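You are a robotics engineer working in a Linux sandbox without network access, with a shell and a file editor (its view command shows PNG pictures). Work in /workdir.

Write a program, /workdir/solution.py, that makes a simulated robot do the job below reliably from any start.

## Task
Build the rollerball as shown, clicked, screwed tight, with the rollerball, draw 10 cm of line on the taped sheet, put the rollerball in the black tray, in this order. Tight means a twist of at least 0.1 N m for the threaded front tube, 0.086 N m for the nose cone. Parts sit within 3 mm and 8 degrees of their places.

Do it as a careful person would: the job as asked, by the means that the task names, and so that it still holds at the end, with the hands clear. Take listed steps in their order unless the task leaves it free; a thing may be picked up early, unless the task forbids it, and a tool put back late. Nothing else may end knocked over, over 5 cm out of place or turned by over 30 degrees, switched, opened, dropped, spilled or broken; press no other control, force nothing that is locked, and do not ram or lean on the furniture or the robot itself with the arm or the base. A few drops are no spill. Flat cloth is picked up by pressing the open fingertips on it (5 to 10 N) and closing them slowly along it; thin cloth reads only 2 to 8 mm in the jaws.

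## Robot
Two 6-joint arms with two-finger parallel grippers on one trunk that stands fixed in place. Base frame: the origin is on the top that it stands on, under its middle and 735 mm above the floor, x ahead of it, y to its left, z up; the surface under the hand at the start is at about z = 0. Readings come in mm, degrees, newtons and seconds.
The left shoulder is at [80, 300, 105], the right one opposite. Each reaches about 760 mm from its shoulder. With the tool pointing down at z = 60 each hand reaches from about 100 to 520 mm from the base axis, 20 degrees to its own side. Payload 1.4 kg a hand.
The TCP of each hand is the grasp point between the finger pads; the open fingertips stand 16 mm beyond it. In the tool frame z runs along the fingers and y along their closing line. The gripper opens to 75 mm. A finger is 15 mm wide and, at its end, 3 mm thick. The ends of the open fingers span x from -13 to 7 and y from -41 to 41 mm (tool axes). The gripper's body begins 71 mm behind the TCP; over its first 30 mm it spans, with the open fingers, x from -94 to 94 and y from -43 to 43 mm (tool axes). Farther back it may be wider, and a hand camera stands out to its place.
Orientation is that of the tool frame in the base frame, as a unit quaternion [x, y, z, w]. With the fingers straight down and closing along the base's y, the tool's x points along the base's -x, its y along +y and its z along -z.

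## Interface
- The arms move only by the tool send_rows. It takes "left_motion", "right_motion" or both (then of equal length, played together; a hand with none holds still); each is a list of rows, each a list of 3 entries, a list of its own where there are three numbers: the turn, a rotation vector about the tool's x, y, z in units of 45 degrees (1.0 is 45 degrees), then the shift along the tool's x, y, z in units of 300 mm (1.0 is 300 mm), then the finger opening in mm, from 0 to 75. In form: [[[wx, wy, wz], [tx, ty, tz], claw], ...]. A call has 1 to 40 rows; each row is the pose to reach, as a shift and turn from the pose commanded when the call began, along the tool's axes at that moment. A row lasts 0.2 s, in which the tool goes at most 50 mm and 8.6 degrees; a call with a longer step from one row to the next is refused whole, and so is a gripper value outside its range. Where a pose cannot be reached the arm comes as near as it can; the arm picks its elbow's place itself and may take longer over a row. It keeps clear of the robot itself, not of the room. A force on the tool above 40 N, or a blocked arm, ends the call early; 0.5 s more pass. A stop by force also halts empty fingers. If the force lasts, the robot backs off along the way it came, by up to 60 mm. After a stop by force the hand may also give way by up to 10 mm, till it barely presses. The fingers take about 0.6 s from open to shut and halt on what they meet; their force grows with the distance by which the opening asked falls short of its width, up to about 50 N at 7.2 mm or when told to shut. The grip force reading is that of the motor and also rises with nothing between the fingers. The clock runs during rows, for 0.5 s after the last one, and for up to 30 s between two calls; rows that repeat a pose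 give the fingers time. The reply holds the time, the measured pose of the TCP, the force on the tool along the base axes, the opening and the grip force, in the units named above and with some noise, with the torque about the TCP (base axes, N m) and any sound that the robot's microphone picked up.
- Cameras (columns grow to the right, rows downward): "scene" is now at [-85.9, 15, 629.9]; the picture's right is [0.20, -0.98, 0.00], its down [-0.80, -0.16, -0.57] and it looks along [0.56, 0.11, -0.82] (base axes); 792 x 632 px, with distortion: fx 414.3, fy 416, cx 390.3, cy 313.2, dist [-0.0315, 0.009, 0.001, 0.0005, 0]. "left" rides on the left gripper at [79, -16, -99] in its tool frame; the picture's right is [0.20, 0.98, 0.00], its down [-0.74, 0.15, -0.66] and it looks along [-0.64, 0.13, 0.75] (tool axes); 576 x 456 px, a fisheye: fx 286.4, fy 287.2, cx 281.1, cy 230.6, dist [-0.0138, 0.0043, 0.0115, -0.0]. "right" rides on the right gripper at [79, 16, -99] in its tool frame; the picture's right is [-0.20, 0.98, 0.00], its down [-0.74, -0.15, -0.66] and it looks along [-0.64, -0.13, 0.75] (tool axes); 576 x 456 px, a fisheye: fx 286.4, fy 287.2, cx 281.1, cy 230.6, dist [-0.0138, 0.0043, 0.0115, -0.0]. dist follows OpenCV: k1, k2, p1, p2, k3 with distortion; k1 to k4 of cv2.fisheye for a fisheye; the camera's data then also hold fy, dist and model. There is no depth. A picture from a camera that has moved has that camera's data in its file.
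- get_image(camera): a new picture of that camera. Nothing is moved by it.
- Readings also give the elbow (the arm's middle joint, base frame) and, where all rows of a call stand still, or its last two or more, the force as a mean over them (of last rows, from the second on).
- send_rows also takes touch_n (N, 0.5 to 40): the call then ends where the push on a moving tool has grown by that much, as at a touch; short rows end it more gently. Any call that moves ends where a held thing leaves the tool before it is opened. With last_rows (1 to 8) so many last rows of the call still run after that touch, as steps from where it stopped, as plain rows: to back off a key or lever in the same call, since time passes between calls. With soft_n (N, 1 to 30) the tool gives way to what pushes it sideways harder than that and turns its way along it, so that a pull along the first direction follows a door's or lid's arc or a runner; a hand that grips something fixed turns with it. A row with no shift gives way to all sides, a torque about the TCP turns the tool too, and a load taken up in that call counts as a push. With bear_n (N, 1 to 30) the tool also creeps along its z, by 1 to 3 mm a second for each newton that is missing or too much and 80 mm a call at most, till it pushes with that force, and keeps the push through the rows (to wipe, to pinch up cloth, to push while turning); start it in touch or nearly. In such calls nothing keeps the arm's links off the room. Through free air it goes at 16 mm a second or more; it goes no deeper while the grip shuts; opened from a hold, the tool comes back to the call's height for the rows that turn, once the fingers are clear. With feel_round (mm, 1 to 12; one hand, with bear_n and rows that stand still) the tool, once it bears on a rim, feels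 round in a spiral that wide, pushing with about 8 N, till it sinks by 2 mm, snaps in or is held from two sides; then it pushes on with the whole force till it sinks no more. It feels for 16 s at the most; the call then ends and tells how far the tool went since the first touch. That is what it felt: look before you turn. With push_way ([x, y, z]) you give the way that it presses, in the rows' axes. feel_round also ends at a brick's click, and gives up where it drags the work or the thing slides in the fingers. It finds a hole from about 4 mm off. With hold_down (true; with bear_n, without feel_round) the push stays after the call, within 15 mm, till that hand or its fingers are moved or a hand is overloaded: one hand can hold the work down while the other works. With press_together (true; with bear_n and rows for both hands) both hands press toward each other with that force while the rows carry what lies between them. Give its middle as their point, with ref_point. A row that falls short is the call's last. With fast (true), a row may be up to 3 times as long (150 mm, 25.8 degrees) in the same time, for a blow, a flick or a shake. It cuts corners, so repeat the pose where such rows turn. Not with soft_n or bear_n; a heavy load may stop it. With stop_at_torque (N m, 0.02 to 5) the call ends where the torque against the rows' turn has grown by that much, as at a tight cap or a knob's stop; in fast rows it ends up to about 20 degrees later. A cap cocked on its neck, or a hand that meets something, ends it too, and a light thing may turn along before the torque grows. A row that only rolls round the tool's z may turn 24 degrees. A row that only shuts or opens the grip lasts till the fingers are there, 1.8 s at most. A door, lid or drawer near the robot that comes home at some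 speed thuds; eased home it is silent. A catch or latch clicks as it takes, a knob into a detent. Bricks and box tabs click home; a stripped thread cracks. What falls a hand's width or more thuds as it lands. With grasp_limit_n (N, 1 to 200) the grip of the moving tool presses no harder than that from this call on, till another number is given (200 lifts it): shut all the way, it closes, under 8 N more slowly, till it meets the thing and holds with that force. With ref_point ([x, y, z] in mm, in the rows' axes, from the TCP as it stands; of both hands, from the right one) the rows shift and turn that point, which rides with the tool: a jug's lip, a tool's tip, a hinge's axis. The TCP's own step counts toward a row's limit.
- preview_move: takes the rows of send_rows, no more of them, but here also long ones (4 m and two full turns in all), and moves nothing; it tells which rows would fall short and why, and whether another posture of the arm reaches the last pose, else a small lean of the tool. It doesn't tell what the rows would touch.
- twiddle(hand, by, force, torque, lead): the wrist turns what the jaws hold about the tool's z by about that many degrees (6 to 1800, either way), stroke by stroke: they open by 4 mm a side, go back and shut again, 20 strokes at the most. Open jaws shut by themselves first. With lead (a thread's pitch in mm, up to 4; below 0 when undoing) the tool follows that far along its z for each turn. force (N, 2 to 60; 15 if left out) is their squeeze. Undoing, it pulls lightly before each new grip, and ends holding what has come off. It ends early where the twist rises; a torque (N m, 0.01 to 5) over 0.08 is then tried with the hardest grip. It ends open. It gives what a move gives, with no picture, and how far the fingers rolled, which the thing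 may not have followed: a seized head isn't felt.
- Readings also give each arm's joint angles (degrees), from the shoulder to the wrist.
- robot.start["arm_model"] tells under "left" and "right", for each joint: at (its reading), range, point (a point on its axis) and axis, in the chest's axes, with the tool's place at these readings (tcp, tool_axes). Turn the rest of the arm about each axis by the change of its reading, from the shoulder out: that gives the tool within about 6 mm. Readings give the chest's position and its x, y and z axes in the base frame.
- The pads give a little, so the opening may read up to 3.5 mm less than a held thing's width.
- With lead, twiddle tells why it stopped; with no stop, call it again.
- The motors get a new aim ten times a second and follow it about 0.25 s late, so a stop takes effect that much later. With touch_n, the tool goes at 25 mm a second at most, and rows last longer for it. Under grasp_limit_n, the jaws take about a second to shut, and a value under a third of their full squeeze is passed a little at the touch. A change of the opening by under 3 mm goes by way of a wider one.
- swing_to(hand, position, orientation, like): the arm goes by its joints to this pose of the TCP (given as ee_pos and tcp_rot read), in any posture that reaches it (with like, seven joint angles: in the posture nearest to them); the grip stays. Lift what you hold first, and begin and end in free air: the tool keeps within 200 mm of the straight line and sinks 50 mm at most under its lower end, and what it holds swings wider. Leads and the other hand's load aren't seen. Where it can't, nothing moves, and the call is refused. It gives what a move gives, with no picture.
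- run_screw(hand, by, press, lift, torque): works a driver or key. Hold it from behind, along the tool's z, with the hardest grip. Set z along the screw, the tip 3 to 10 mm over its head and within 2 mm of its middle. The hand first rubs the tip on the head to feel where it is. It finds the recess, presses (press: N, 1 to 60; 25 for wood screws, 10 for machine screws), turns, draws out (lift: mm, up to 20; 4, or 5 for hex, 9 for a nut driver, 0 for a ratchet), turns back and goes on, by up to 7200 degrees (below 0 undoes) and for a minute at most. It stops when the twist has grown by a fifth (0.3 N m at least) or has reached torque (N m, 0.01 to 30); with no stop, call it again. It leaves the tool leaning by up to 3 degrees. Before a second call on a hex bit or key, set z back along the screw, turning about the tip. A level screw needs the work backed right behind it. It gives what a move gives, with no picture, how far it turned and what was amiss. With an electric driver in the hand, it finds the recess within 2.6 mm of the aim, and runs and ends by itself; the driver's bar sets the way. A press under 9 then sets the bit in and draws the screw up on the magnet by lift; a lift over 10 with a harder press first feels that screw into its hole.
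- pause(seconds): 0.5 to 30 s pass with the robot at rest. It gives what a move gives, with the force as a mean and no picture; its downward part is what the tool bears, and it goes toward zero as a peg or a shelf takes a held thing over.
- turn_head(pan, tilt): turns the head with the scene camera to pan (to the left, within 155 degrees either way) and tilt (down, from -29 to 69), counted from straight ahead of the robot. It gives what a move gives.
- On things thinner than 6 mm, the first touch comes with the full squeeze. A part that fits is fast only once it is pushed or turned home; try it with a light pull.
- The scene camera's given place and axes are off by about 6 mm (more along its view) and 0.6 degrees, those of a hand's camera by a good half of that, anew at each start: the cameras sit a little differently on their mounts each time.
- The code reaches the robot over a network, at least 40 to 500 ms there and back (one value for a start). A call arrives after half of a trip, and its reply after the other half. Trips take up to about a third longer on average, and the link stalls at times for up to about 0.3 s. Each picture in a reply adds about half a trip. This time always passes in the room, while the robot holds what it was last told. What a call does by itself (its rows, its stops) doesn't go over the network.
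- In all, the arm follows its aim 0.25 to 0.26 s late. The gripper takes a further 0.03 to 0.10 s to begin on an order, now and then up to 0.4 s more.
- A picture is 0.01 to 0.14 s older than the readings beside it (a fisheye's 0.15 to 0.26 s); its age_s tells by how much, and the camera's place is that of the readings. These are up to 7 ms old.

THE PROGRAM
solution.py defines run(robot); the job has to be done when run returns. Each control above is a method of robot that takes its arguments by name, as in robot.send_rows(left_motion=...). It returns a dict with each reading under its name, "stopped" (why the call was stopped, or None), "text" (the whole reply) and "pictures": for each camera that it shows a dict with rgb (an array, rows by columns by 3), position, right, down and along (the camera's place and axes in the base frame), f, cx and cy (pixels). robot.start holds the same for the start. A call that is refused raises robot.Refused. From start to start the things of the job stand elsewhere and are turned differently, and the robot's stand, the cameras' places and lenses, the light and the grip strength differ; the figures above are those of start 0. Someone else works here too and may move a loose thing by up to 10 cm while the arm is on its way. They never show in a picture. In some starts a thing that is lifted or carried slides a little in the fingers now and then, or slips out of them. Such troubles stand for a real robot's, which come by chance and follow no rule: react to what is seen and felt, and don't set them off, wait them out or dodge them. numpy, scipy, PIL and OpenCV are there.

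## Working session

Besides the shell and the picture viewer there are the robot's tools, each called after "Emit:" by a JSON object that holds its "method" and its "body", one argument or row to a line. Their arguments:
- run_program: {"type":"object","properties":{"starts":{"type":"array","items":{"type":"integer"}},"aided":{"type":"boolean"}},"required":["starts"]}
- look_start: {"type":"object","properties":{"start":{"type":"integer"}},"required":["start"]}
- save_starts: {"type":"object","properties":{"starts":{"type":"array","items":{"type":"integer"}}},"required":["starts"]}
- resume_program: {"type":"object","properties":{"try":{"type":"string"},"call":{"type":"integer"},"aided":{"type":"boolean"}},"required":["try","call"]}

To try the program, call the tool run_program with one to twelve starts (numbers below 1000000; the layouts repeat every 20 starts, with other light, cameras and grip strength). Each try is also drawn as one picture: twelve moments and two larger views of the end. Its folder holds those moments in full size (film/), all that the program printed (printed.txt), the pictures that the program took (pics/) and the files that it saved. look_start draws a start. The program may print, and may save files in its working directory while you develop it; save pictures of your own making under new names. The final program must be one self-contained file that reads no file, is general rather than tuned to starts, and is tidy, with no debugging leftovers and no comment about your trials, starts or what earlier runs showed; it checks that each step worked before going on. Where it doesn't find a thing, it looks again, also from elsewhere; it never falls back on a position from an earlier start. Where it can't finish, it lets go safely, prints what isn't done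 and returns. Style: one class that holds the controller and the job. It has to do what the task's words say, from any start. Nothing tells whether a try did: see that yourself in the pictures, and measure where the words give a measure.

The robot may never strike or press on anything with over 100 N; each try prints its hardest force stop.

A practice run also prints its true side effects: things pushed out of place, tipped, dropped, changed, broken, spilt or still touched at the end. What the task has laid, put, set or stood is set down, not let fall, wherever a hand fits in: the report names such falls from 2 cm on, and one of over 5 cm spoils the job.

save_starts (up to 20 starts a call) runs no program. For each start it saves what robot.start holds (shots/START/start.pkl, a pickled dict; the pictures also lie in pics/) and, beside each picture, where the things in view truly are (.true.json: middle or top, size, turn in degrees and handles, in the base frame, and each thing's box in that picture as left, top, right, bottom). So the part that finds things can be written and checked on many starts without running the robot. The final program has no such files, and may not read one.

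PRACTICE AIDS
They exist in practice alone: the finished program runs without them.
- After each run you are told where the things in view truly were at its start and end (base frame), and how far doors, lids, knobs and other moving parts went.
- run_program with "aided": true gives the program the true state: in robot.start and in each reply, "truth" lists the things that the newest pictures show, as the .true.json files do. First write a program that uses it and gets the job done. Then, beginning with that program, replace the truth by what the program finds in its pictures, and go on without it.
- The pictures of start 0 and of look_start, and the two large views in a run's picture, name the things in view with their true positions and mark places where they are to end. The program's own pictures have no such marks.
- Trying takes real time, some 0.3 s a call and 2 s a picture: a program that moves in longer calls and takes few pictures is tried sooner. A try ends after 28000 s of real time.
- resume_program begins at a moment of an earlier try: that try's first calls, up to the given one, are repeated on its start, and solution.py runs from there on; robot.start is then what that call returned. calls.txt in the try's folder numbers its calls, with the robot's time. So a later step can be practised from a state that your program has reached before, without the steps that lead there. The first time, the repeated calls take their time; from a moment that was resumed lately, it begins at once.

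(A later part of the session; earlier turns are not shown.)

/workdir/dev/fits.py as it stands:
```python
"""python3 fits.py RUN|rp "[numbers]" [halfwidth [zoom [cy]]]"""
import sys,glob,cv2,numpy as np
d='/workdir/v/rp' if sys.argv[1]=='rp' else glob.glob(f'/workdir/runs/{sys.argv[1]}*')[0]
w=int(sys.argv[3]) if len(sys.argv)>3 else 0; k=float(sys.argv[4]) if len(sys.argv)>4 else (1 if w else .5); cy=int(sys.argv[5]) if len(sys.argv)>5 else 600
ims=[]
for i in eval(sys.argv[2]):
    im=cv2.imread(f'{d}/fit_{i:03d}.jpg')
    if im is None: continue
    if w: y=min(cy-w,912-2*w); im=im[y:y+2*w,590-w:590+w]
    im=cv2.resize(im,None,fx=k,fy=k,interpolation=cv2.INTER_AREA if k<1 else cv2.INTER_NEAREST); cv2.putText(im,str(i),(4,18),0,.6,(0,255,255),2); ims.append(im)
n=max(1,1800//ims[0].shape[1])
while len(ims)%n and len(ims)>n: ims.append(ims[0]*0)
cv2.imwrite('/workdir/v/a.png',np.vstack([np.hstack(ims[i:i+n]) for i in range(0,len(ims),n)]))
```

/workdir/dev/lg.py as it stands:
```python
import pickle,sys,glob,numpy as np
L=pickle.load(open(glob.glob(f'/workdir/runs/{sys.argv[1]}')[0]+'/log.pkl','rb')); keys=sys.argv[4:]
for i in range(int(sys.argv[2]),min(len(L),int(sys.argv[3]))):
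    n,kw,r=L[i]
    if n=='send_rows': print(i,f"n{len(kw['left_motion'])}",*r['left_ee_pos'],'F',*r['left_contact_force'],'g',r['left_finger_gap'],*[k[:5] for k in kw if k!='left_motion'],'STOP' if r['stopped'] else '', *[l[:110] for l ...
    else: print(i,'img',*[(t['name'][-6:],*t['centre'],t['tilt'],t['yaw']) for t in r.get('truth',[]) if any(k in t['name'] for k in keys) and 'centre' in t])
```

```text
truly, at the end (base frame, mm): red band middle [270.0, 160.0, 86.0], turned -95.0 degrees; black grip sleeve middle [270.0, 160.0, 115.0], turned -116.0 degrees; white ring middle [270.0, 160.0, 130.0], turned -68.0 degrees; threaded front tube middle [270.0, 160.0, 114.0], turned -141.0 degrees; nose cone middle [156.0, 299.0, 7.0], turned -89.0 degrees; rollerball middle [270.0, 160.0, 54.0], turned -90.0 degrees; taped sheet middle [290.0, 25.0, 0.0], its own corners [[202.0, 87.0, 0.0], [202.0, -37.0, 0.0], [378.0, -37.0, 0.0], [378.0, 87.0, 0.0]], 100% lying open; tray top [381.0, 246.0, 4.0], turned 94.0 degrees; square water flask middle [420.0, -330.0, 31.0], turned -90.0 degrees; flask cap middle [420.0, -260.0, 8.0], turned -90.0 degrees; mixing dish middle [420.0, -410.0, 9.0], turned -90.0 degrees; paint caddy middle [275.0, -340.0, 14.0], turned -90.0 degrees; pen parts board middle [261.0, 331.0, 18.0], turned -82.0 degrees; medium blue brush middle [323.0, -152.0, 18.0], turned -90.0 degrees; thin red brush middle [323.0, -116.0, 17.0], turned -90.0 degrees; brush rest middle [303.0, -115.0, 9.0], turned -90.0 degrees
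NOTE plan {'red band': 'mid', 'nose cone': 'rise'}
NOTE drop red band mid [274. 278. 181.] c 102
Trouble: the red band slipped from the fingers.
NOTE recover red band c 104 fit 35 
NOTE  -> [181. 266.   3.] S ([193.0, 264.0, 3.0], 0, -46.0)
NOTE drop nose cone rise [224. 314. 173.] c 307
Trouble: the nose cone slipped from the fingers.
NOTE recover nose cone c 309 fit 90 
NOTE  -> [271. 413.  33.] 35 ([156.0, 299.0, 7.0], 107, -89.0)
Trouble: a move was stopped in row 3 (left hand): the arm was blocked; the commanded pose is now the measured one.
NOTE recover nose cone c 370 fit 277 
NOTE  -> [271. 413.  33.] 35 ([156.0, 299.0, 7.0], 107, -89.0)
Trouble: a move was stopped in row 3 (left hand): the arm was blocked; the commanded pose is now the measured one.
NOTE recover nose cone c 374 fit 277 
NOTE  -> [271. 413.  33.] 35 ([156.0, 299.0, 7.0], 107, -89.0)
Trouble: a move was stopped in row 5 (left hand): the arm was blocked; the commanded pose is now the measured one.
NOTE recover nose cone c 378 fit 277 
NOTE  -> [271. 413.  33.] 35 ([156.0, 299.0, 7.0], 107, -89.0)
Trouble: a move was stopped in row 5 (left hand): the arm was blocked; the commanded pose is now the measured one.
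NOTE recover nose cone c 383 fit 277 
NOTE  -> [271. 413.  33.] 35 ([156.0, 299.0, 7.0], 107, -89.0)
Trouble: a move was stopped in row 5 (left hand): the arm was blocked; the commanded pose is now the measured one.
NOTE recover nose cone c 388 fit 277 
NOTE  -> [271. 413.  33.] 35 ([156.0, 299.0, 7.0], 107, -89.0)
Trouble: the fingers missed the nose cone.
Not done: fitting the nose cone, drawing the line, putting the rollerball in the tray.
calls 406 pics 84 t 662.0 cpu 155 real 1405

start 806: the program ran to its end; ended at 1057 s after 480 calls; force stops 0; side effects: none; picture: runs/039_start806/film.png
truly, at the start (base frame, mm): brass balance weight middle [256.0, 262.0, 36.0], turned -119.0 degrees; red band middle [321.0, 377.0, 29.0], turned -119.0 degrees; black grip sleeve middle [323.0, 275.0, 39.0], turned -119.0 degrees; white ring middle [299.0, 339.0, 29.0], turned -119.0 degrees; ink refill middle [366.0, 351.0, 68.0], turned -119.0 degrees; threaded front tube middle [344.0, 313.0, 52.0], turned -119.0 degrees; nose cone middle [277.0, 300.0, 39.0], turned -119.0 degrees; rollerball middle [270.0, 110.0, 54.0], turned -90.0 degrees; taped sheet middle [290.0, -25.0, 0.0], its own corners [[202.0, 37.0, 0.0], [202.0, -87.0, 0.0], [378.0, -87.0, 0.0], [378.0, 37.0, 0.0]], 100% lying open; tray top [470.0, -32.0, 4.0], turned -92.0 degrees; flask cap middle [420.0, -310.0, 8.0], turned -90.0 degrees; square water flask middle [420.0, -380.0, 31.0], turned -90.0 degrees; pen parts board middle [311.0, 307.0, 18.0], turned -119.0 degrees; medium blue brush middle [323.0, -202.0, 18.0], turned -90.0 degrees; paint caddy middle [275.0, -390.0, 14.0], turned -90.0 degrees; thin red brush middle [323.0, -166.0, 17.0], turned -90.0 degrees
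truly, at the end (base frame, mm): red band middle [270.0, 110.0, 86.0], turned -163.0 degrees; black grip sleeve middle [270.0, 110.0, 115.0], turned -156.0 degrees; white ring middle [270.0, 110.0, 130.0], turned -162.0 degrees; threaded front tube middle [270.0, 110.0, 114.0], turned 172.0 degrees; nose cone middle [280.0, 337.0, 33.0], turned 136.0 degrees; rollerball middle [270.0, 110.0, 54.0], turned -90.0 degrees; taped sheet middle [290.0, -25.0, 0.0], its own corners [[202.0, 37.0, 0.0], [202.0, -87.0, 0.0], [378.0, -87.0, 0.0], [378.0, 37.0, 0.0]], 100% lying open; tray top [470.0, -32.0, 4.0], turned -92.0 degrees; flask cap middle [420.0, -310.0, 8.0], turned -90.0 degrees; square water flask middle [420.0, -380.0, 31.0], turned -90.0 degrees; medium blue brush middle [323.0, -202.0, 18.0], turned -90.0 degrees; pen parts board middle [311.0, 307.0, 18.0], turned -120.0 degrees; paint caddy middle [275.0, -390.0, 14.0], turned -90.0 degrees; thin red brush middle [323.0, -166.0, 17.0], turned -90.0 degrees; mixing dish middle [420.0, -460.0, 9.0], turned -90.0 degrees; brush rest middle [303.0, -165.0, 9.0], turned -90.0 degrees
NOTE plan {'nose cone': 'rise', 'rollerball': 'over'}
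NOTE drop nose cone rise [281. 306. 175.] c 282
Trouble: the nose cone slipped from the fingers.
NOTE recover nose cone c 284 fit 72 
Trouble: the nose cone was not found.
NOTE recover nose cone c 367 fit 332 
Trouble: the nose cone was not found.
NOTE recover nose cone c 425 fit 562 
NOTE  -> [285. 304.  37.] S ([280.0, 337.0, 33.0], 107, 136.0)
Trouble: the nose cone is not where it was expected.
NOTE recover nose cone c 438 fit 566 
NOTE  -> [283. 300.  36.] S ([280.0, 337.0, 33.0], 107, 136.0)
Trouble: the nose cone is not where it was expected.
NOTE recover nose cone c 451 fit 570 
NOTE  -> [284. 304.  35.] S ([280.0, 337.0, 33.0], 107, 136.0)
Trouble: the nose cone is not where it was expected.
NOTE recover nose cone c 465 fit 574 
NOTE  -> [285. 304.  36.] S ([280.0, 337.0, 33.0], 107, 136.0)
Trouble: the nose cone is not where it was expected.
Not done: fitting the nose cone, drawing the line, putting the rollerball in the tray.
calls 481 pics 111 t 1056.8 cpu 220 real 1962

start 807: the program ran to its end; ended at 266 s after 161 calls; force stops 0; side effects: none; picture: runs/039_start807/film.png
truly, at the start (base frame, mm): brass balance weight middle [309.0, 268.0, 36.0], turned -102.0 degrees; red band middle [337.0, 397.0, 29.0], turned -102.0 degrees; black grip sleeve middle [369.0, 300.0, 39.0], turned -102.0 degrees; white ring middle [327.0, 354.0, 29.0], turned -102.0 degrees; ink refill middle [388.0, 386.0, 68.0], turned -102.0 degrees; threaded front tube middle [378.0, 343.0, 52.0], turned -102.0 degrees; nose cone middle [318.0, 311.0, 39.0], turned -102.0 degrees; rollerball middle [220.0, 110.0, 54.0], turned -90.0 degrees; taped sheet middle [240.0, -25.0, 0.0], its own corners [[152.0, 37.0, 0.0], [152.0, -87.0, 0.0],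 [328.0, -87.0, 0.0], [328.0, 37.0, 0.0]], 100% lying open; tray top [413.0, -5.0, 4.0], turned -96.0 degrees; flask cap middle [370.0, -310.0, 8.0], turned -90.0 degrees; pen parts board middle [348.0, 327.0, 18.0], turned -102.0 degrees; square water flask middle [370.0, -380.0, 31.0], turned -90.0 degrees; leaflet middle [574.0, 198.0, 133.0], turned -90.0 degrees; medium blue brush middle [273.0, -202.0, 18.0], turned -90.0 degrees; mixing dish middle [370.0, -460.0, 9.0], turned -90.0 degrees
truly, at the end (base frame, mm): red band middle [220.0, 110.0, 86.0], turned -124.0 degrees; black grip sleeve middle [369.0, 300.0, 39.0], turned -102.0 degrees; white ring middle [328.0, 354.0, 29.0], turned -103.0 degrees; ink refill middle [220.0, 110.0, 101.0], turned -160.0 degrees; threaded front tube middle [248.0, 378.0, 9.0], turned -153.0 degrees; nose cone middle [318.0, 311.0, 39.0], turned -102.0 degrees; rollerball middle [220.0, 110.0, 54.0], turned -90.0 degrees; taped sheet middle [240.0, -25.0, 0.0], its own corners [[152.0, 37.0, 0.0], [152.0, -87.0, 0.0], [328.0, -87.0, 0.0], [328.0, 37.0, 0.0]], 100% lying open; tray top [413.0, -5.0, 4.0], turned -96.0 degrees; flask cap middle [370.0, -310.0, 8.0], turned -90.0 degrees; square water flask middle [370.0, -380.0, 31.0], turned -90.0 degrees; medium blue brush middle [273.0, -202.0, 18.0], turned -90.0 degrees; pen parts board middle [348.0, 326.0, 18.0], turned -102.0 degrees; mixing dish middle [370.0, -460.0, 9.0], turned -90.0 degrees; leaflet middle [594.0, -395.0, 133.0], turned -90.0 degrees; thin red brush middle [273.0, -166.0, 17.0], turned -90.0 degrees
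NOTE plan {'rollerball': 'over', 'threaded front tube': 'mid'}
NOTE drop threaded front tube mid [333. 211. 178.] c 134
Trouble: the threaded front tube slipped from the fingers.
NOTE recover threaded front tube c 136 fit 46 
NOTE  -> [244. 380.   6.] -68 ([248.0, 378.0, 9.0], 98, -153.0)
Trouble: the arm has no room for a step.
NOTE recover threaded front tube c 155 fit 74 
NOTE  -> [244. 380.   6.] -68 ([248.0, 378.0, 9.0], 98, -153.0)
Trouble: the arm has no room for a step.
NOTE recover threaded front tube c 156 fit 74 
NOTE  -> [244. 380.   6.] -68 ([248.0, 378.0, 9.0], 98, -153.0)
Trouble: the arm has no room for a step.
NOTE recover threaded front tube c 157 fit 74 
NOTE  -> [244. 380.   6.] -68 ([248.0, 378.0, 9.0], 98, -153.0)
Trouble: the arm has no room for a step.
NOTE recover threaded front tube c 158 fit 74 
NOTE  -> [244. 380.   6.] -68 ([248.0, 378.0, 9.0], 98, -153.0)
Trouble: the arm has no room for a step.
NOTE recover threaded front tube c 159 fit 74 
NOTE  -> [244. 380.   6.] -68 ([248.0, 378.0, 9.0], 98, -153.0)
Trouble: the arm has no room for a step.
Not done: fitting the threaded front tube, fitting the black grip sleeve, fitting the white ring, fitting the nose cone, drawing the line, putting the rollerball in the tray.
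calls 162 pics 42 t 265.8 cpu 61 real 642

start 811: the program ran to its end; ended at 457 s after 221 calls; force stops 0; side effects: none; picture: runs/039_start811/film.png
truly, at the start (base frame, mm): brass balance weight middle [259.0, 283.0, 36.0], turned -50.0 degrees; black grip sleeve middle [271.0, 350.0, 39.0], turned -50.0 degrees; white ring middle [203.0, 350.0, 29.0], turned -50.0 degrees; ink refill middle [215.0, 417.0, 68.0], turned -50.0 degrees; threaded front tube middle [243.0, 383.0, 52.0], turned -50.0 degrees; nose cone middle [231.0, 316.0, 39.0], turned -50.0 degrees; rollerball middle [270.0, 160.0, 54.0], turned -90.0 degrees; taped sheet middle [290.0, 25.0, 0.0], its own corners [[202.0, 87.0, 0.0], [202.0, -37.0, 0.0], [378.0, -37.0, 0.0], [378.0, 87.0, 0.0]], 100% lying open; tray top [447.0, 148.0, 4.0], turned -90.0 degrees; square water flask middle [420.0, -330.0, 31.0], turned -90.0 degrees; flask cap middle [420.0, -260.0, 8.0], turned -90.0 degrees; mixing dish middle [420.0, -410.0, 9.0], turned -90.0 degrees; paint caddy middle [275.0, -340.0, 14.0], turned -90.0 degrees; black tray middle [447.0, 148.0, 8.0], turned -90.0 degrees; pen parts board middle [237.0, 350.0, 18.0], turned -50.0 degrees; medium blue brush middle [323.0, -152.0, 18.0], turned -90.0 degrees
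truly, at the end (base frame, mm): brass balance weight middle [259.0, 282.0, 36.0], turned -50.0 degrees; red band middle [175.0, 384.0, 29.0], turned -50.0 degrees; ink refill middle [146.0, 448.0, 3.0], turned 145.0 degrees; threaded front tube middle [243.0, 383.0, 52.0], turned -50.0 degrees; rollerball middle [270.0, 160.0, 54.0], turned -90.0 degrees; taped sheet middle [290.0, 25.0, 0.0], its own corners [[202.0, 87.0, 0.0], [202.0, -37.0, 0.0], [378.0, -37.0, 0.0], [378.0, 87.0, 0.0]], 100% lying open; tray top [447.0, 148.0, 4.0], turned -90.0 degrees; square water flask middle [420.0, -330.0, 31.0], turned -90.0 degrees; flask cap middle [420.0, -260.0, 8.0], turned -90.0 degrees; mixing dish middle [420.0, -410.0, 9.0], turned -90.0 degrees; paint caddy middle [275.0, -340.0, 14.0], turned -90.0 degrees; medium blue brush middle [323.0, -152.0, 18.0], turned -90.0 degrees; thick black brush middle [323.0, -80.0, 19.0], turned -90.0 degrees; black tray middle [447.0, 148.0, 8.0], turned -90.0 degrees; thin red brush middle [323.0, -116.0, 17.0], turned -90.0 degrees; brush rest middle [303.0, -115.0, 9.0], turned -90.0 degrees
NOTE plan {'ink refill': 'rise', 'nose cone': 'rise'}
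NOTE drop ink refill rise [191. 421. 106.] c 40
Trouble: the ink refill slipped from the fingers.
NOTE recover ink refill c 42 fit 20 
Trouble: the ink refill was not found.
NOTE recover ink refill c 79 fit 52 
Trouble: the ink refill was not found.
NOTE recover ink refill c 109 fit 74 
Trouble: the ink refill was not found.
NOTE recover ink refill c 137 fit 93 
Trouble: the ink refill was not found.
NOTE recover ink refill c 165 fit 112 
Trouble: the ink refill was not found.
NOTE recover ink refill c 193 fit 132 
Trouble: the ink refill was not found.
Not done: fitting the ink refill, fitting the brass weight, fitting the red band, fitting the threaded front tube, fitting the black grip sleeve, fitting the white ring, fitting the nose cone, drawing
calls 222 pics 89 t 456.7 cpu 138 real 934

start 814: the program ran to its end; ended at 784 s after 437 calls; force stops 0; side effects: none; picture: runs/039_start814/film.png
truly, at the start (base frame, mm): brass balance weight middle [267.0, 278.0, 36.0], turned -77.0 degrees; red band middle [237.0, 407.0, 29.0], turned -77.0 degrees; black grip sleeve middle [308.0, 332.0, 39.0], turned -77.0 degrees; white ring middle [247.0, 364.0, 29.0], turned -77.0 degrees; ink refill middle [288.0, 418.0, 68.0], turned -77.0 degrees; threaded front tube middle [298.0, 375.0, 52.0], turned -77.0 degrees; nose cone middle [257.0, 321.0, 39.0], turned -77.0 degrees; rollerball middle [270.0, 160.0, 54.0], turned -90.0 degrees; taped sheet middle [290.0, 25.0, 0.0], its own corners [[202.0, 87.0, 0.0], [202.0, -37.0, 0.0], [378.0, -37.0, 0.0], [378.0, 87.0, 0.0]], 100% lying open; tray top [452.0, 132.0, 4.0], turned -88.0 degrees; square water flask middle [420.0, -330.0, 31.0], turned -90.0 degrees; flask cap middle [420.0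, -260.0, 8.0], turned -90.0 degrees; pen parts board middle [278.0, 348.0, 18.0], turned -77.0 degrees; mixing dish middle [420.0, -410.0, 9.0], turned -90.0 degrees; paint caddy middle [275.0, -340.0, 14.0], turned -90.0 degrees; medium blue brush middle [323.0, -152.0, 18.0], turned -90.0 degrees
truly, at the end (base frame, mm): red band middle [452.0, 130.0, 14.0], turned -178.0 degrees; black grip sleeve middle [452.0, 101.0, 14.0], turned -178.0 degrees; white ring middle [453.0, 86.0, 14.0], turned -178.0 degrees; threaded front tube middle [453.0, 102.0, 14.0], turned -177.0 degrees; nose cone middle [454.0, 71.0, 13.0], turned -175.0 degrees; rollerball middle [450.0, 162.0, 15.0], turned -178.0 degrees; taped sheet middle [290.0, 25.0, 0.0], its own corners [[202.0, 87.0, 0.0], [202.0, -37.0, 0.0], [378.0, -37.0, 0.0], [378.0, 87.0, 0.0]], 100% lying open; tray top [452.0, 132.0, 4.0], turned -88.0 degrees; square water flask middle [420.0, -330.0, 31.0], turned -90.0 degrees; flask cap middle [420.0, -260.0, 8.0], turned -90.0 degrees; mixing dish middle [420.0, -410.0, 9.0], turned -90.0 degrees; paint caddy middle [275.0, -340.0, 14.0], turned -90.0 degrees; medium blue brush middle [323.0, -152.0, 18.0], turned -90.0 degrees; black tray middle [452.0, 132.0, 8.0], turned -88.0 degrees; thin red brush middle [323.0, -116.0, 17.0], turned -90.0 degrees; brush rest middle [303.0, -115.0, 9.0], turned -90.0 degrees
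NOTE plan {'nose cone': 'rise', 'red band': 'rise'}
NOTE drop red band rise [227. 408. 176.] c 98
Trouble: the red band slipped from the fingers.
NOTE recover red band c 100 fit 37 
NOTE  -> [226. 408.  26.] S ([238.0, 406.0, 29.0], 0, -77.0)
NOTE drop nose cone rise [250. 320. 177.] c 300
Trouble: the nose cone slipped from the fingers.
NOTE recover nose cone c 302 fit 79 
NOTE  -> [247. 322.  37.] S ([259.0, 321.0, 39.0], 0, -84.0)
line 124
The job is done.
calls 438 pics 77 t 783.8 cpu 73 real 1917

start 815: the program ran to its end; ended at 234 s after 101 calls; force stops 5, the hardest at 50 N; side effects: none; picture: runs/039_start815/film.png
truly, at the start (base frame, mm): brass balance weight middle [333.0, 319.0, 36.0], turned -116.0 degrees; red band middle [392.0, 438.0, 29.0], turned -116.0 degrees; black grip sleeve middle [399.0, 336.0, 39.0], turned -116.0 degrees; white ring middle [372.0, 399.0, 29.0], turned -116.0 degrees; ink refill middle [438.0, 415.0, 68.0], turned -116.0 degrees; threaded front tube middle [419.0, 376.0, 52.0], turned -116.0 degrees; nose cone middle [353.0, 359.0, 39.0], turned -116.0 degrees; rollerball middle [270.0, 160.0, 54.0], turned -90.0 degrees; taped sheet middle [290.0, 25.0, 0.0], its own corners [[202.0, 87.0, 0.0], [202.0, -37.0, 0.0], [378.0, -37.0, 0.0], [378.0, 87.0, 0.0]], 100% lying open; tray top [441.0, 127.0, 4.0], turned -83.0 degrees; square water flask middle [420.0, -330.0, 31.0], turned -90.0 degrees; flask cap middle [420.0, -260.0, 8.0], turned -90.0 degrees; pen parts board middle [386.0, 367.0, 18.0], turned -116.0 degrees; mixing dish middle [420.0, -410.0, 9.0], turned -90.0 degrees; paint caddy middle [275.0, -340.0, 14.0], turned -90.0 degrees; medium blue brush middle [323.0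, -152.0, 18.0], turned -90.0 degrees
truly, at the end (base frame, mm): brass balance weight middle [334.0, 319.0, 36.0], turned -116.0 degrees; red band middle [392.0, 438.0, 29.0], turned -116.0 degrees; black grip sleeve middle [400.0, 336.0, 39.0], turned -116.0 degrees; white ring middle [372.0, 398.0, 29.0], turned -116.0 degrees; ink refill middle [318.0, 299.0, 3.0], turned -114.0 degrees; threaded front tube middle [419.0, 376.0, 52.0], turned -116.0 degrees; nose cone middle [353.0, 359.0, 39.0], turned -116.0 degrees; rollerball middle [270.0, 160.0, 54.0], turned -90.0 degrees; taped sheet middle [290.0, 25.0, 0.0], its own corners [[202.0, 87.0, 0.0], [202.0, -37.0, 0.0], [378.0, -37.0, 0.0], [378.0, 87.0, 0.0]], 100% lying open; tray top [441.0, 127.0, 4.0], turned -83.0 degrees; square water flask middle [420.0, -330.0, 31.0], turned -90.0 degrees; flask cap middle [420.0, -260.0, 8.0], turned -90.0 degrees; mixing dish middle [420.0, -410.0, 9.0], turned -90.0 degrees; paint caddy middle [275.0, -340.0, 14.0], turned -90.0 degrees; medium blue brush middle [323.0, -152.0, 18.0], turned -90.0 degrees; pen parts board middle [386.0, 367.0, 18.0], turned -116.0 degrees
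NOTE plan {'ink refill': 'mid', 'white ring': 'rise'}
NOTE drop ink refill mid [413. 266. 118.] c 39
Trouble: the ink refill slipped from the fingers.
NOTE recover ink refill c 41 fit 19 
NOTE  -> [336. 305.   4.] 156 ([318.0, 299.0, 3.0], 90, -114.0)
Trouble: the arm has no room for a step.
NOTE recover ink refill c 60 fit 30 
NOTE  -> [336. 305.   4.] 156 ([318.0, 299.0, 3.0], 90, -114.0)
Trouble: a move was stopped in row 2 (left hand): the force on the tool passed its limit at 50 N (the readings are from after the stop); the commanded pose is now the measured one.
NOTE recover ink refill c 67 fit 31 
NOTE  -> [334. 304.   3.] 156 ([318.0, 299.0, 3.0], 90, -114.0)
Trouble: a move was stopped in row 2 (left hand): the force on the tool passed its limit at 41 N (the readings are from after the stop); the commanded pose is now the measured one.
NOTE recover ink refill c 75 fit 32 
NOTE  -> [335. 305.   4.] 156 ([318.0, 299.0, 3.0], 90, -114.0)
Trouble: a move was stopped in row 2 (left hand): the force on the tool passed its limit at 42 N (the readings are from after the stop); the commanded pose is now the measured one.
NOTE recover ink refill c 83 fit 33 
NOTE  -> [337. 305.   4.] 156 ([318.0, 299.0, 3.0], 90, -114.0)
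Trouble: a move was stopped in row 2 (left hand): the force on the tool passed its limit at 44 N (the readings are from after the stop); the commanded pose is now the measured one.
NOTE recover ink refill c 91 fit 34 
NOTE  -> [334. 307.   4.] 157 ([318.0, 299.0, 3.0], 90, -114.0)
Trouble: a move was stopped in row 2 (left hand): the force on the tool passed its limit at 44 N (the readings are from after the stop); the commanded pose is now the measured one.
Not done: fitting the ink refill, fitting the brass weight, fitting the red band, fitting the threaded front tube, fitting the black grip sleeve, fitting the white ring, fitting the nose cone, drawing
calls 102 pics 26 t 234.0 cpu 79 real 505

start 817: the program ran to its end; ended at 965 s after 540 calls; force stops 0; side effects: none; picture: runs/039_start817/film.png
truly, at the start (base frame, mm): brass balance weight middle [296.0, 263.0, 36.0], turned -88.0 degrees; red band middle [292.0, 395.0, 29.0], turned -88.0 degrees; black grip sleeve middle [347.0, 309.0, 39.0], turned -88.0 degrees; white ring middle [294.0, 351.0, 29.0], turned -88.0 degrees; ink refill middle [344.0, 397.0, 68.0], turned -88.0 degrees; threaded front tube middle [346.0, 353.0, 52.0], turned -88.0 degrees; nose cone middle [295.0, 307.0, 39.0], turned -88.0 degrees; rollerball middle [270.0, 160.0, 54.0], turned -90.0 degrees; taped sheet middle [290.0, 25.0, 0.0], its own corners [[202.0, 87.0, 0.0], [202.0, -37.0, 0.0], [378.0, -37.0, 0.0], [378.0, 87.0, 0.0]], 100% lying open; tray top [425.0, 72.0, 4.0], turned -83.0 degrees; square water flask middle [420.0, -330.0, 31.0], turned -90.0 degrees; flask cap middle [420.0, -260.0, 8.0], turned -90.0 degrees; pen parts board middle [320.0, 330.0, 18.0], turned -88.0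 degrees; mixing dish middle [420.0, -410.0, 9.0], turned -90.0 degrees; paint caddy middle [275.0, -340.0, 14.0], turned -90.0 degrees; medium blue brush middle [323.0, -152.0, 18.0], turned -90.0 degrees
truly, at the end (base frame, mm): red band middle [431.0, 66.0, 14.0], turned 7.0 degrees; black grip sleeve middle [435.0, 33.0, 14.0], turned 7.0 degrees; white ring middle [405.0, 133.0, 7.0], turned -71.0 degrees; threaded front tube middle [434.0, 38.0, 14.0], turned 7.0 degrees; nose cone middle [438.0, 7.0, 14.0], turned 7.0 degrees; rollerball middle [427.0, 98.0, 14.0], turned -172.0 degrees; taped sheet middle [290.0, 25.0, 1.0], its own corners [[202.0, 87.0, 0.0], [202.0, -37.0, 0.0], [378.0, -37.0, 0.0], [378.0, 87.0, 0.0]], 100% lying open; tray top [425.0, 72.0, 4.0], turned -83.0 degrees; square water flask middle [420.0, -330.0, 31.0], turned -90.0 degrees; flask cap middle [420.0, -260.0, 8.0], turned -90.0 degrees; mixing dish middle [420.0, -410.0, 9.0], turned -90.0 degrees; paint caddy middle [275.0, -340.0, 14.0], turned -90.0 degrees; medium blue brush middle [323.0, -152.0, 18.0], turned -90.0 degrees; black tray middle [425.0, 72.0, 8.0], turned -83.0 degrees; thin red brush middle [323.0, -116.0, 17.0], turned -90.0 degrees; brush rest middle [303.0, -115.0, 9.0], turned -90.0 degrees
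NOTE plan {'red band': 'mid', 'brass weight': 'rise'}
NOTE drop brass weight rise [301. 266. 164.] c 72
Trouble: the brass weight slipped from the fingers.
NOTE recover brass weight c 74 fit 29 
NOTE  -> [301. 266.  34.] S ([297.0, 263.0, 36.0], 0, -88.0)
NOTE drop red band mid [317. 297. 180.] c 133
Trouble: the red band slipped from the fingers.
NOTE recover red band c 135 fit 45 
NOTE  -> [316. 298.  26.] S ([313.0, 295.0, 29.0], 0, -103.0)
Trouble: the white ring slipped from the fingers.
NOTE recover white ring c 323 fit 95 
NOTE  -> [370. 212.   8.] -2 ([366.0, 210.0, 3.0], 180, 78.0)
line 124
The job is done.
calls 541 pics 99 t 964.5 cpu 122 real 2309

start 818: the program ran to its end; ended at 359 s after 198 calls; force stops 0; side effects: none; picture: runs/039_start818/film.png
truly, at the start (base frame, mm): brass balance weight middle [332.0, 330.0, 36.0], turned -56.0 degrees; red band middle [259.0, 439.0, 29.0], turned -56.0 degrees; black grip sleeve middle [351.0, 395.0, 39.0], turned -56.0 degrees; white ring middle [298.0, 400.0, 29.0], turned -88.0 degrees; ink refill middle [302.0, 468.0, 68.0], turned -56.0 degrees; threaded front tube middle [327.0, 432.0, 52.0], turned -56.0 degrees; nose cone middle [308.0, 366.0, 39.0], turned -56.0 degrees; rollerball middle [270.0, 210.0, 54.0], turned -90.0 degrees; taped sheet middle [290.0, 75.0, 0.0], its own corners [[202.0, 137.0, 0.0], [202.0, 13.0, 0.0], [378.0, 13.0, 0.0], [378.0, 137.0, 0.0]], 100% lying open; tray top [456.0, 161.0, 4.0], turned -79.0 degrees; square water flask middle [420.0, -280.0, 31.0], turned -90.0 degrees; mixing dish middle [420.0, -360.0, 9.0], turned -90.0 degrees; flask cap middle [420.0, -210.0, 8.0], turned -90.0 degrees; paint caddy middle [275.0, -290.0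, 14.0], turned -90.0 degrees; pen parts board middle [317.0, 399.0, 18.0], turned -56.0 degrees; black tray middle [456.0, 161.0, 8.0], turned -79.0 degrees
truly, at the end (base frame, mm): brass balance weight middle [332.0, 330.0, 36.0], turned -56.0 degrees; red band middle [259.0, 439.0, 29.0], turned -56.0 degrees; black grip sleeve middle [351.0, 395.0, 39.0], turned -56.0 degrees; white ring middle [298.0, 400.0, 29.0], turned -88.0 degrees; ink refill middle [307.0, 97.0, 3.0], turned -39.0 degrees; threaded front tube middle [327.0, 432.0, 52.0], turned -56.0 degrees; nose cone middle [308.0, 366.0, 39.0], turned -56.0 degrees; rollerball middle [270.0, 210.0, 54.0], turned -90.0 degrees; taped sheet middle [290.0, 75.0, 0.0], its own corners [[202.0, 137.0, 0.0], [202.0, 13.0, 0.0], [378.0, 13.0, 0.0], [378.0, 137.0, 0.0]], 100% lying open; tray top [456.0, 161.0, 4.0], turned -79.0 degrees; square water flask middle [420.0, -280.0, 31.0], turned -90.0 degrees; mixing dish middle [420.0, -360.0, 9.0], turned -90.0 degrees; flask cap middle [420.0, -210.0, 8.0], turned -90.0 degrees; paint caddy middle [275.0, -290.0, 14.0], turned -90.0 degrees; pen parts board middle [317.0, 399.0, 18.0], turned -56.0 degrees; medium blue brush middle [330.0, -102.0, 19.0], turned -91.0 degrees
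NOTE plan {'brass weight': 'mid', 'ink refill': 'mid'}
NOTE drop ink refill mid [331. 335. 112.] c 41
Trouble: the ink refill slipped from the fingers.
NOTE recover ink refill c 43 fit 19 
NOTE  -> [267. 296.   1.] -151 ([252.0, 296.0, 3.0], 90, -59.0)
Trouble: the hand did not get to its place.
NOTE recover ink refill c 94 fit 38 
NOTE  -> [321.  93.  -1.] -129 ([307.0, 97.0, 3.0], 90, -39.0)
Trouble: the hand did not get to its place.
NOTE recover ink refill c 104 fit 40 
NOTE  -> [321.  94.  -4.] -129 ([307.0, 97.0, 3.0], 90, -39.0)
Trouble: the fingers missed the ink refill.
NOTE recover ink refill c 117 fit 42 
Trouble: the ink refill was not found.
NOTE recover ink refill c 155 fit 78 
Trouble: the ink refill was not found.
NOTE recover ink refill c 176 fit 97 
Trouble: the ink refill was not found.
Not done: fitting the ink refill, fitting the brass weight, fitting the red band, fitting the threaded front tube, fitting the black grip sleeve, fitting the white ring, fitting the nose cone, drawing
calls 199 pics 64 t 359.1 cpu 99 real 757

start 819: the program ran to its end; ended at 927 s after 551 calls; force stops 0; side effects: none; picture: runs/039_start819/film.png
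truly, at the start (base frame, mm): brass balance weight middle [177.0, 444.0, 36.0], turned -124.0 degrees; red band middle [251.0, 554.0, 29.0], turned -124.0 degrees; black grip sleeve middle [244.0, 452.0, 39.0], turned -124.0 degrees; white ring middle [226.0, 517.0, 29.0], turned -124.0 degrees; ink refill middle [294.0, 524.0, 68.0], turned -124.0 degrees; threaded front tube middle [269.0, 488.0, 52.0], turned -124.0 degrees; nose cone middle [201.0, 481.0, 39.0], turned -124.0 degrees; rollerball middle [270.0, 360.0, 54.0], turned -90.0 degrees; taped sheet middle [290.0, 225.0, 0.0], its own corners [[202.0, 287.0, 0.0], [202.0, 163.0, 0.0], [378.0, 163.0, 0.0], [378.0, 287.0, 0.0]], 100% lying open; tray top [458.0, 268.0, 4.0], turned -88.0 degrees; mixing dish middle [420.0, -210.0, 9.0], turned -90.0 degrees; pen parts board middle [235.0, 484.0, 18.0], turned -124.0 degrees; square water flask middle [420.0, -130.0, 31.0], turned -90.0 degrees; paint caddy middle [275.0, -140.0, 14.0], turned -90.0 degrees; flask cap middle [420.0, -60.0, 8.0], turned -90.0 degrees; leaflet middle [644.0, -145.0, 133.0], turned -90.0 degrees
truly, at the end (base frame, mm): red band middle [458.0, 265.0, 14.0], turned -167.0 degrees; black grip sleeve middle [459.0, 236.0, 14.0], turned -170.0 degrees; white ring middle [459.0, 221.0, 14.0], turned -178.0 degrees; threaded front tube middle [459.0, 237.0, 14.0], turned -2.0 degrees; nose cone middle [459.0, 206.0, 13.0], turned 0.0 degrees; rollerball middle [457.0, 298.0, 15.0], turned -177.0 degrees; taped sheet middle [290.0, 225.0, 0.0], its own corners [[202.0, 287.0, 0.0], [202.0, 163.0, 0.0], [378.0, 163.0, 0.0], [378.0, 287.0, 0.0]], 100% lying open; tray top [458.0, 268.0, 4.0], turned -88.0 degrees; mixing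 dish middle [420.0, -210.0, 9.0], turned -90.0 degrees; square water flask middle [420.0, -130.0, 31.0], turned -90.0 degrees; black tray middle [458.0, 268.0, 8.0], turned -88.0 degrees; paint caddy middle [275.0, -140.0, 14.0], turned -90.0 degrees; leaflet middle [621.0, 397.0, 133.0], turned -93.0 degrees; flask cap middle [420.0, -60.0, 8.0], turned -90.0 degrees; pen parts board middle [235.0, 484.0, 18.0], turned -124.0 degrees; leaflet middle [644.0, -145.0, 133.0], turned -90.0 degrees
NOTE plan {'brass weight': 'mid', 'white ring': 'mid'}
NOTE drop brass weight mid [238. 402. 175.] c 71
Trouble: the brass weight slipped from the fingers.
NOTE recover brass weight c 73 fit 26 
NOTE  -> [237. 402.  35.] S ([234.0, 401.0, 36.0], 0, -116.0)
NOTE drop white ring mid [259. 451. 179.] c 277
Trouble: the white ring slipped from the fingers.
NOTE recover white ring c 279 fit 160 
NOTE  -> [264. 452.  33.] -5 ([260.0, 451.0, 35.0], 90, -95.0)
line 116
The job is done.
calls 552 pics 107 t 926.5 cpu 152 real 2319
```

```bash
cd /workdir/dev; grep -E "ring|Trouble" ../runs/039_start817/out.txt | grep -v "^  fit" | cut -c1-200; python3 lg.py 039_start817 318 385 ring | cut -c1-130 | grep -v "^3[3-4]"
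```

```text
Trouble: the brass weight slipped from the fingers.
Trouble: the red band slipped from the fingers.
Trouble: the white ring slipped from the fingers.
NOTE recover white ring c 323 fit 95 
  confirm  ring c 328 2 [(274.0, 161.0, 128.0, 'S', -0.15), (274.0, 161.0, 140.0, 'S', -0.52)]
  confirm  ring c 343 2 [(368.0, 212.0, 9.0, -2, 0.13), (368.0, 210.0, 9.0, 2, 0.12)]
  held  ring c 357 fit 196 [7.4 0.  7.1] 120.4 16.3 
  held  ring c 383 fit 198 [ 3.2  0.  15.1] 55.5 16.6 
  held  ring c 385 fit 199 [ 6.3  0.  15.5] 57.1 16.6 [-2.9  2.7 49.8]
  held  ring c 391 fit 200 [ 5.4  0.  17.2] 56.7 16.6 [ 2.3 -0.9 39.6]
  held  ring c 395 fit 201 [ 5.4 -0.  17.6] 57.6 16.6 [-0.5 -0.6 39. ]
  held  ring c 397 fit 202 [ 5.6 -0.  16.7] 55.8 16.6 [ 0.1  2.5 16.6]
  held  ring c 400 fit 203 [ 5.4 -0.  17.4] 55.3 16.6 [ 0.3  0.2 14.4]
  held  ring c 411 fit 204 [ 5.8  0.  16.2] 54.1 16.6 [ 1.4 -1.8  1.5]
318 n2 291.5 351.0 42.2 F 1.2 0.2 6.2 g 33.4 touch 
319 n2 291.5 350.9 42.3 F 0.1 1.2 4.3 g 33.4 
320 n3 292.2 351.8 42.5 F 1.5 0.5 3.2 g 16.3 grasp 
321 n4 292.0 351.0 66.0 F 0.0 -0.3 -1.4 g 16.3 
322 n6 290.7 353.8 193.6 F -1.5 -0.6 -1.8 g 16.3 
323 n8 267.1 160.1 202.1 F -1.4 1.2 -1.5 g 0.0  heard: thud
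324 n3 266.9 160.7 201.9 F 0.9 0.1 1.4 g 32.0 grasp 
325 n6 269.6 162.0 194.0 F 1.2 0.1 1.5 g 24.0 
326 img ('e ring', 366.0, 210.0, 3.0, 180, 78.0)
327 n11 269.2 162.0 197.0 F 0.6 -0.9 1.9 g 24.0 
328 img ('e ring', 366.0, 210.0, 3.0, 180, 78.0)
329 n8 292.0 139.6 195.1 F -1.3 2.5 -2.6 g 24.0 
350 img ('e ring', 366.0, 210.0, 3.0, 180, 78.0)
351 n2 363.6 209.8 18.4 F 1.5 -0.7 -0.4 g 40.0 
352 n2 362.7 208.6 19.3 F 0.8 0.8 -0.2 g 40.0 
353 n2 362.5 209.8 16.2 F -0.7 -0.6 0.5 g 40.0 touch STOP
354 n2 362.3 209.0 15.8 F -2.7 2.1 3.6 g 40.0 touch 
355 n3 362.4 209.0 15.7 F -2.0 0.3 4.3 g 16.3 grasp 
356 n4 362.1 207.9 39.2 F 0.1 0.2 0.5 g 16.3 
357 img ('e ring', 366.0, 209.0, 25.0, 180, 76.0)
358 n7 362.6 209.5 195.2 F -1.5 0.6 -2.0 g 16.3 
359 n21 297.8 45.8 197.1 F -0.5 0.2 0.0 g 16.3 
360 n6 298.5 45.3 71.3 F -2.2 1.6 -1.2 g 16.3 
361 n3 299.7 45.8 42.7 F -0.8 -0.5 0.7 g 16.3 touch 
362 n2 298.8 44.4 19.2 F -1.5 1.8 0.3 g 16.3 touch STOP
363 n2 300.2 45.0 18.2 F -1.7 1.5 5.9 g 16.3 touch 
364 n2 298.5 44.7 19.6 F -1.9 1.4 0.9 g 16.3 touch STOP
365 n2 299.4 44.9 18.4 F -1.6 1.4 5.8 g 16.3 touch 
366 n2 298.9 44.6 18.0 F 2.1 0.9 9.6 g 16.3 touch 
367 n3 298.3 44.9 18.8 F -0.3 -0.3 2.7 g 24.3 grasp 
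368 n13 290.2 36.9 19.0 F -12.4 -7.6 14.2 g 24.5 
369 img ('e ring', 296.0, 37.0, 5.0, 163, -64.0)
370 n2 300.2 44.9 20.0 F -3.7 0.6 4.5 g 24.3 
371 n2 298.2 43.2 20.2 F -0.5 3.6 1.3 g 24.3 
372 n2 296.0 40.5 20.7 F -0.7 0.9 -0.3 g 24.3 
373 n2 295.8 41.0 20.7 F 1.6 -3.3 1.2 g 24.3 
374 n2 295.9 41.8 21.1 F -0.3 0.3 -0.7 g 24.3 
375 n2 296.8 43.3 21.0 F 0.8 -1.8 -0.2 g 24.3 touch STOP
376 n2 296.3 42.6 20.2 F -1.8 1.6 3.3 g 24.3 touch 
377 n2 296.8 42.7 21.5 F -0.3 2.6 0.3 g 24.3 touch STOP
378 n2 296.4 42.6 19.9 F -0.2 -1.1 3.3 g 24.3 touch 
379 n2 296.6 42.7 19.5 F -0.8 -3.0 5.4 g 24.3 touch 
380 n3 297.2 42.9 19.5 F -1.8 0.3 3.6 g 16.6 grasp 
381 n4 296.4 41.0 40.0 F -0.1 0.7 -1.2 g 16.6 
382 n7 295.2 41.3 191.8 F 0.4 1.2 -1.1 g 16.6 
383 img ('e ring', 297.0, 35.0, 175.0, 168, 160.0)
384 n19 262.3 167.7 189.5 F 0.6 0.1 1.3 g 16.6 
```

```bash
cd /workdir/dev; python3 lg.py 039_start817 385 416 ring | cut -c1-110 | grep -E "img|grasp"; python3 fits.py 039_start817 "[192,194,195,196,197,198,199,201,202,203,204,205]" 150 1 600
```

```text
385 img ('e ring', 274.0, 159.0, 190.0, 88, -125.0)
391 img ('e ring', 277.0, 157.0, 180.0, 86, -125.0)
395 img ('e ring', 274.0, 157.0, 179.0, 87, -124.0)
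397 img ('e ring', 275.0, 160.0, 157.0, 86, -125.0)
400 img ('e ring', 275.0, 158.0, 155.0, 88, -124.0)
411 img ('e ring', 279.0, 154.0, 149.0, 86, -125.0)
412 n3 240.4 179.0 112.5 F 0.7 0.8 1.4 g 31.7 grasp  heard: thud
```

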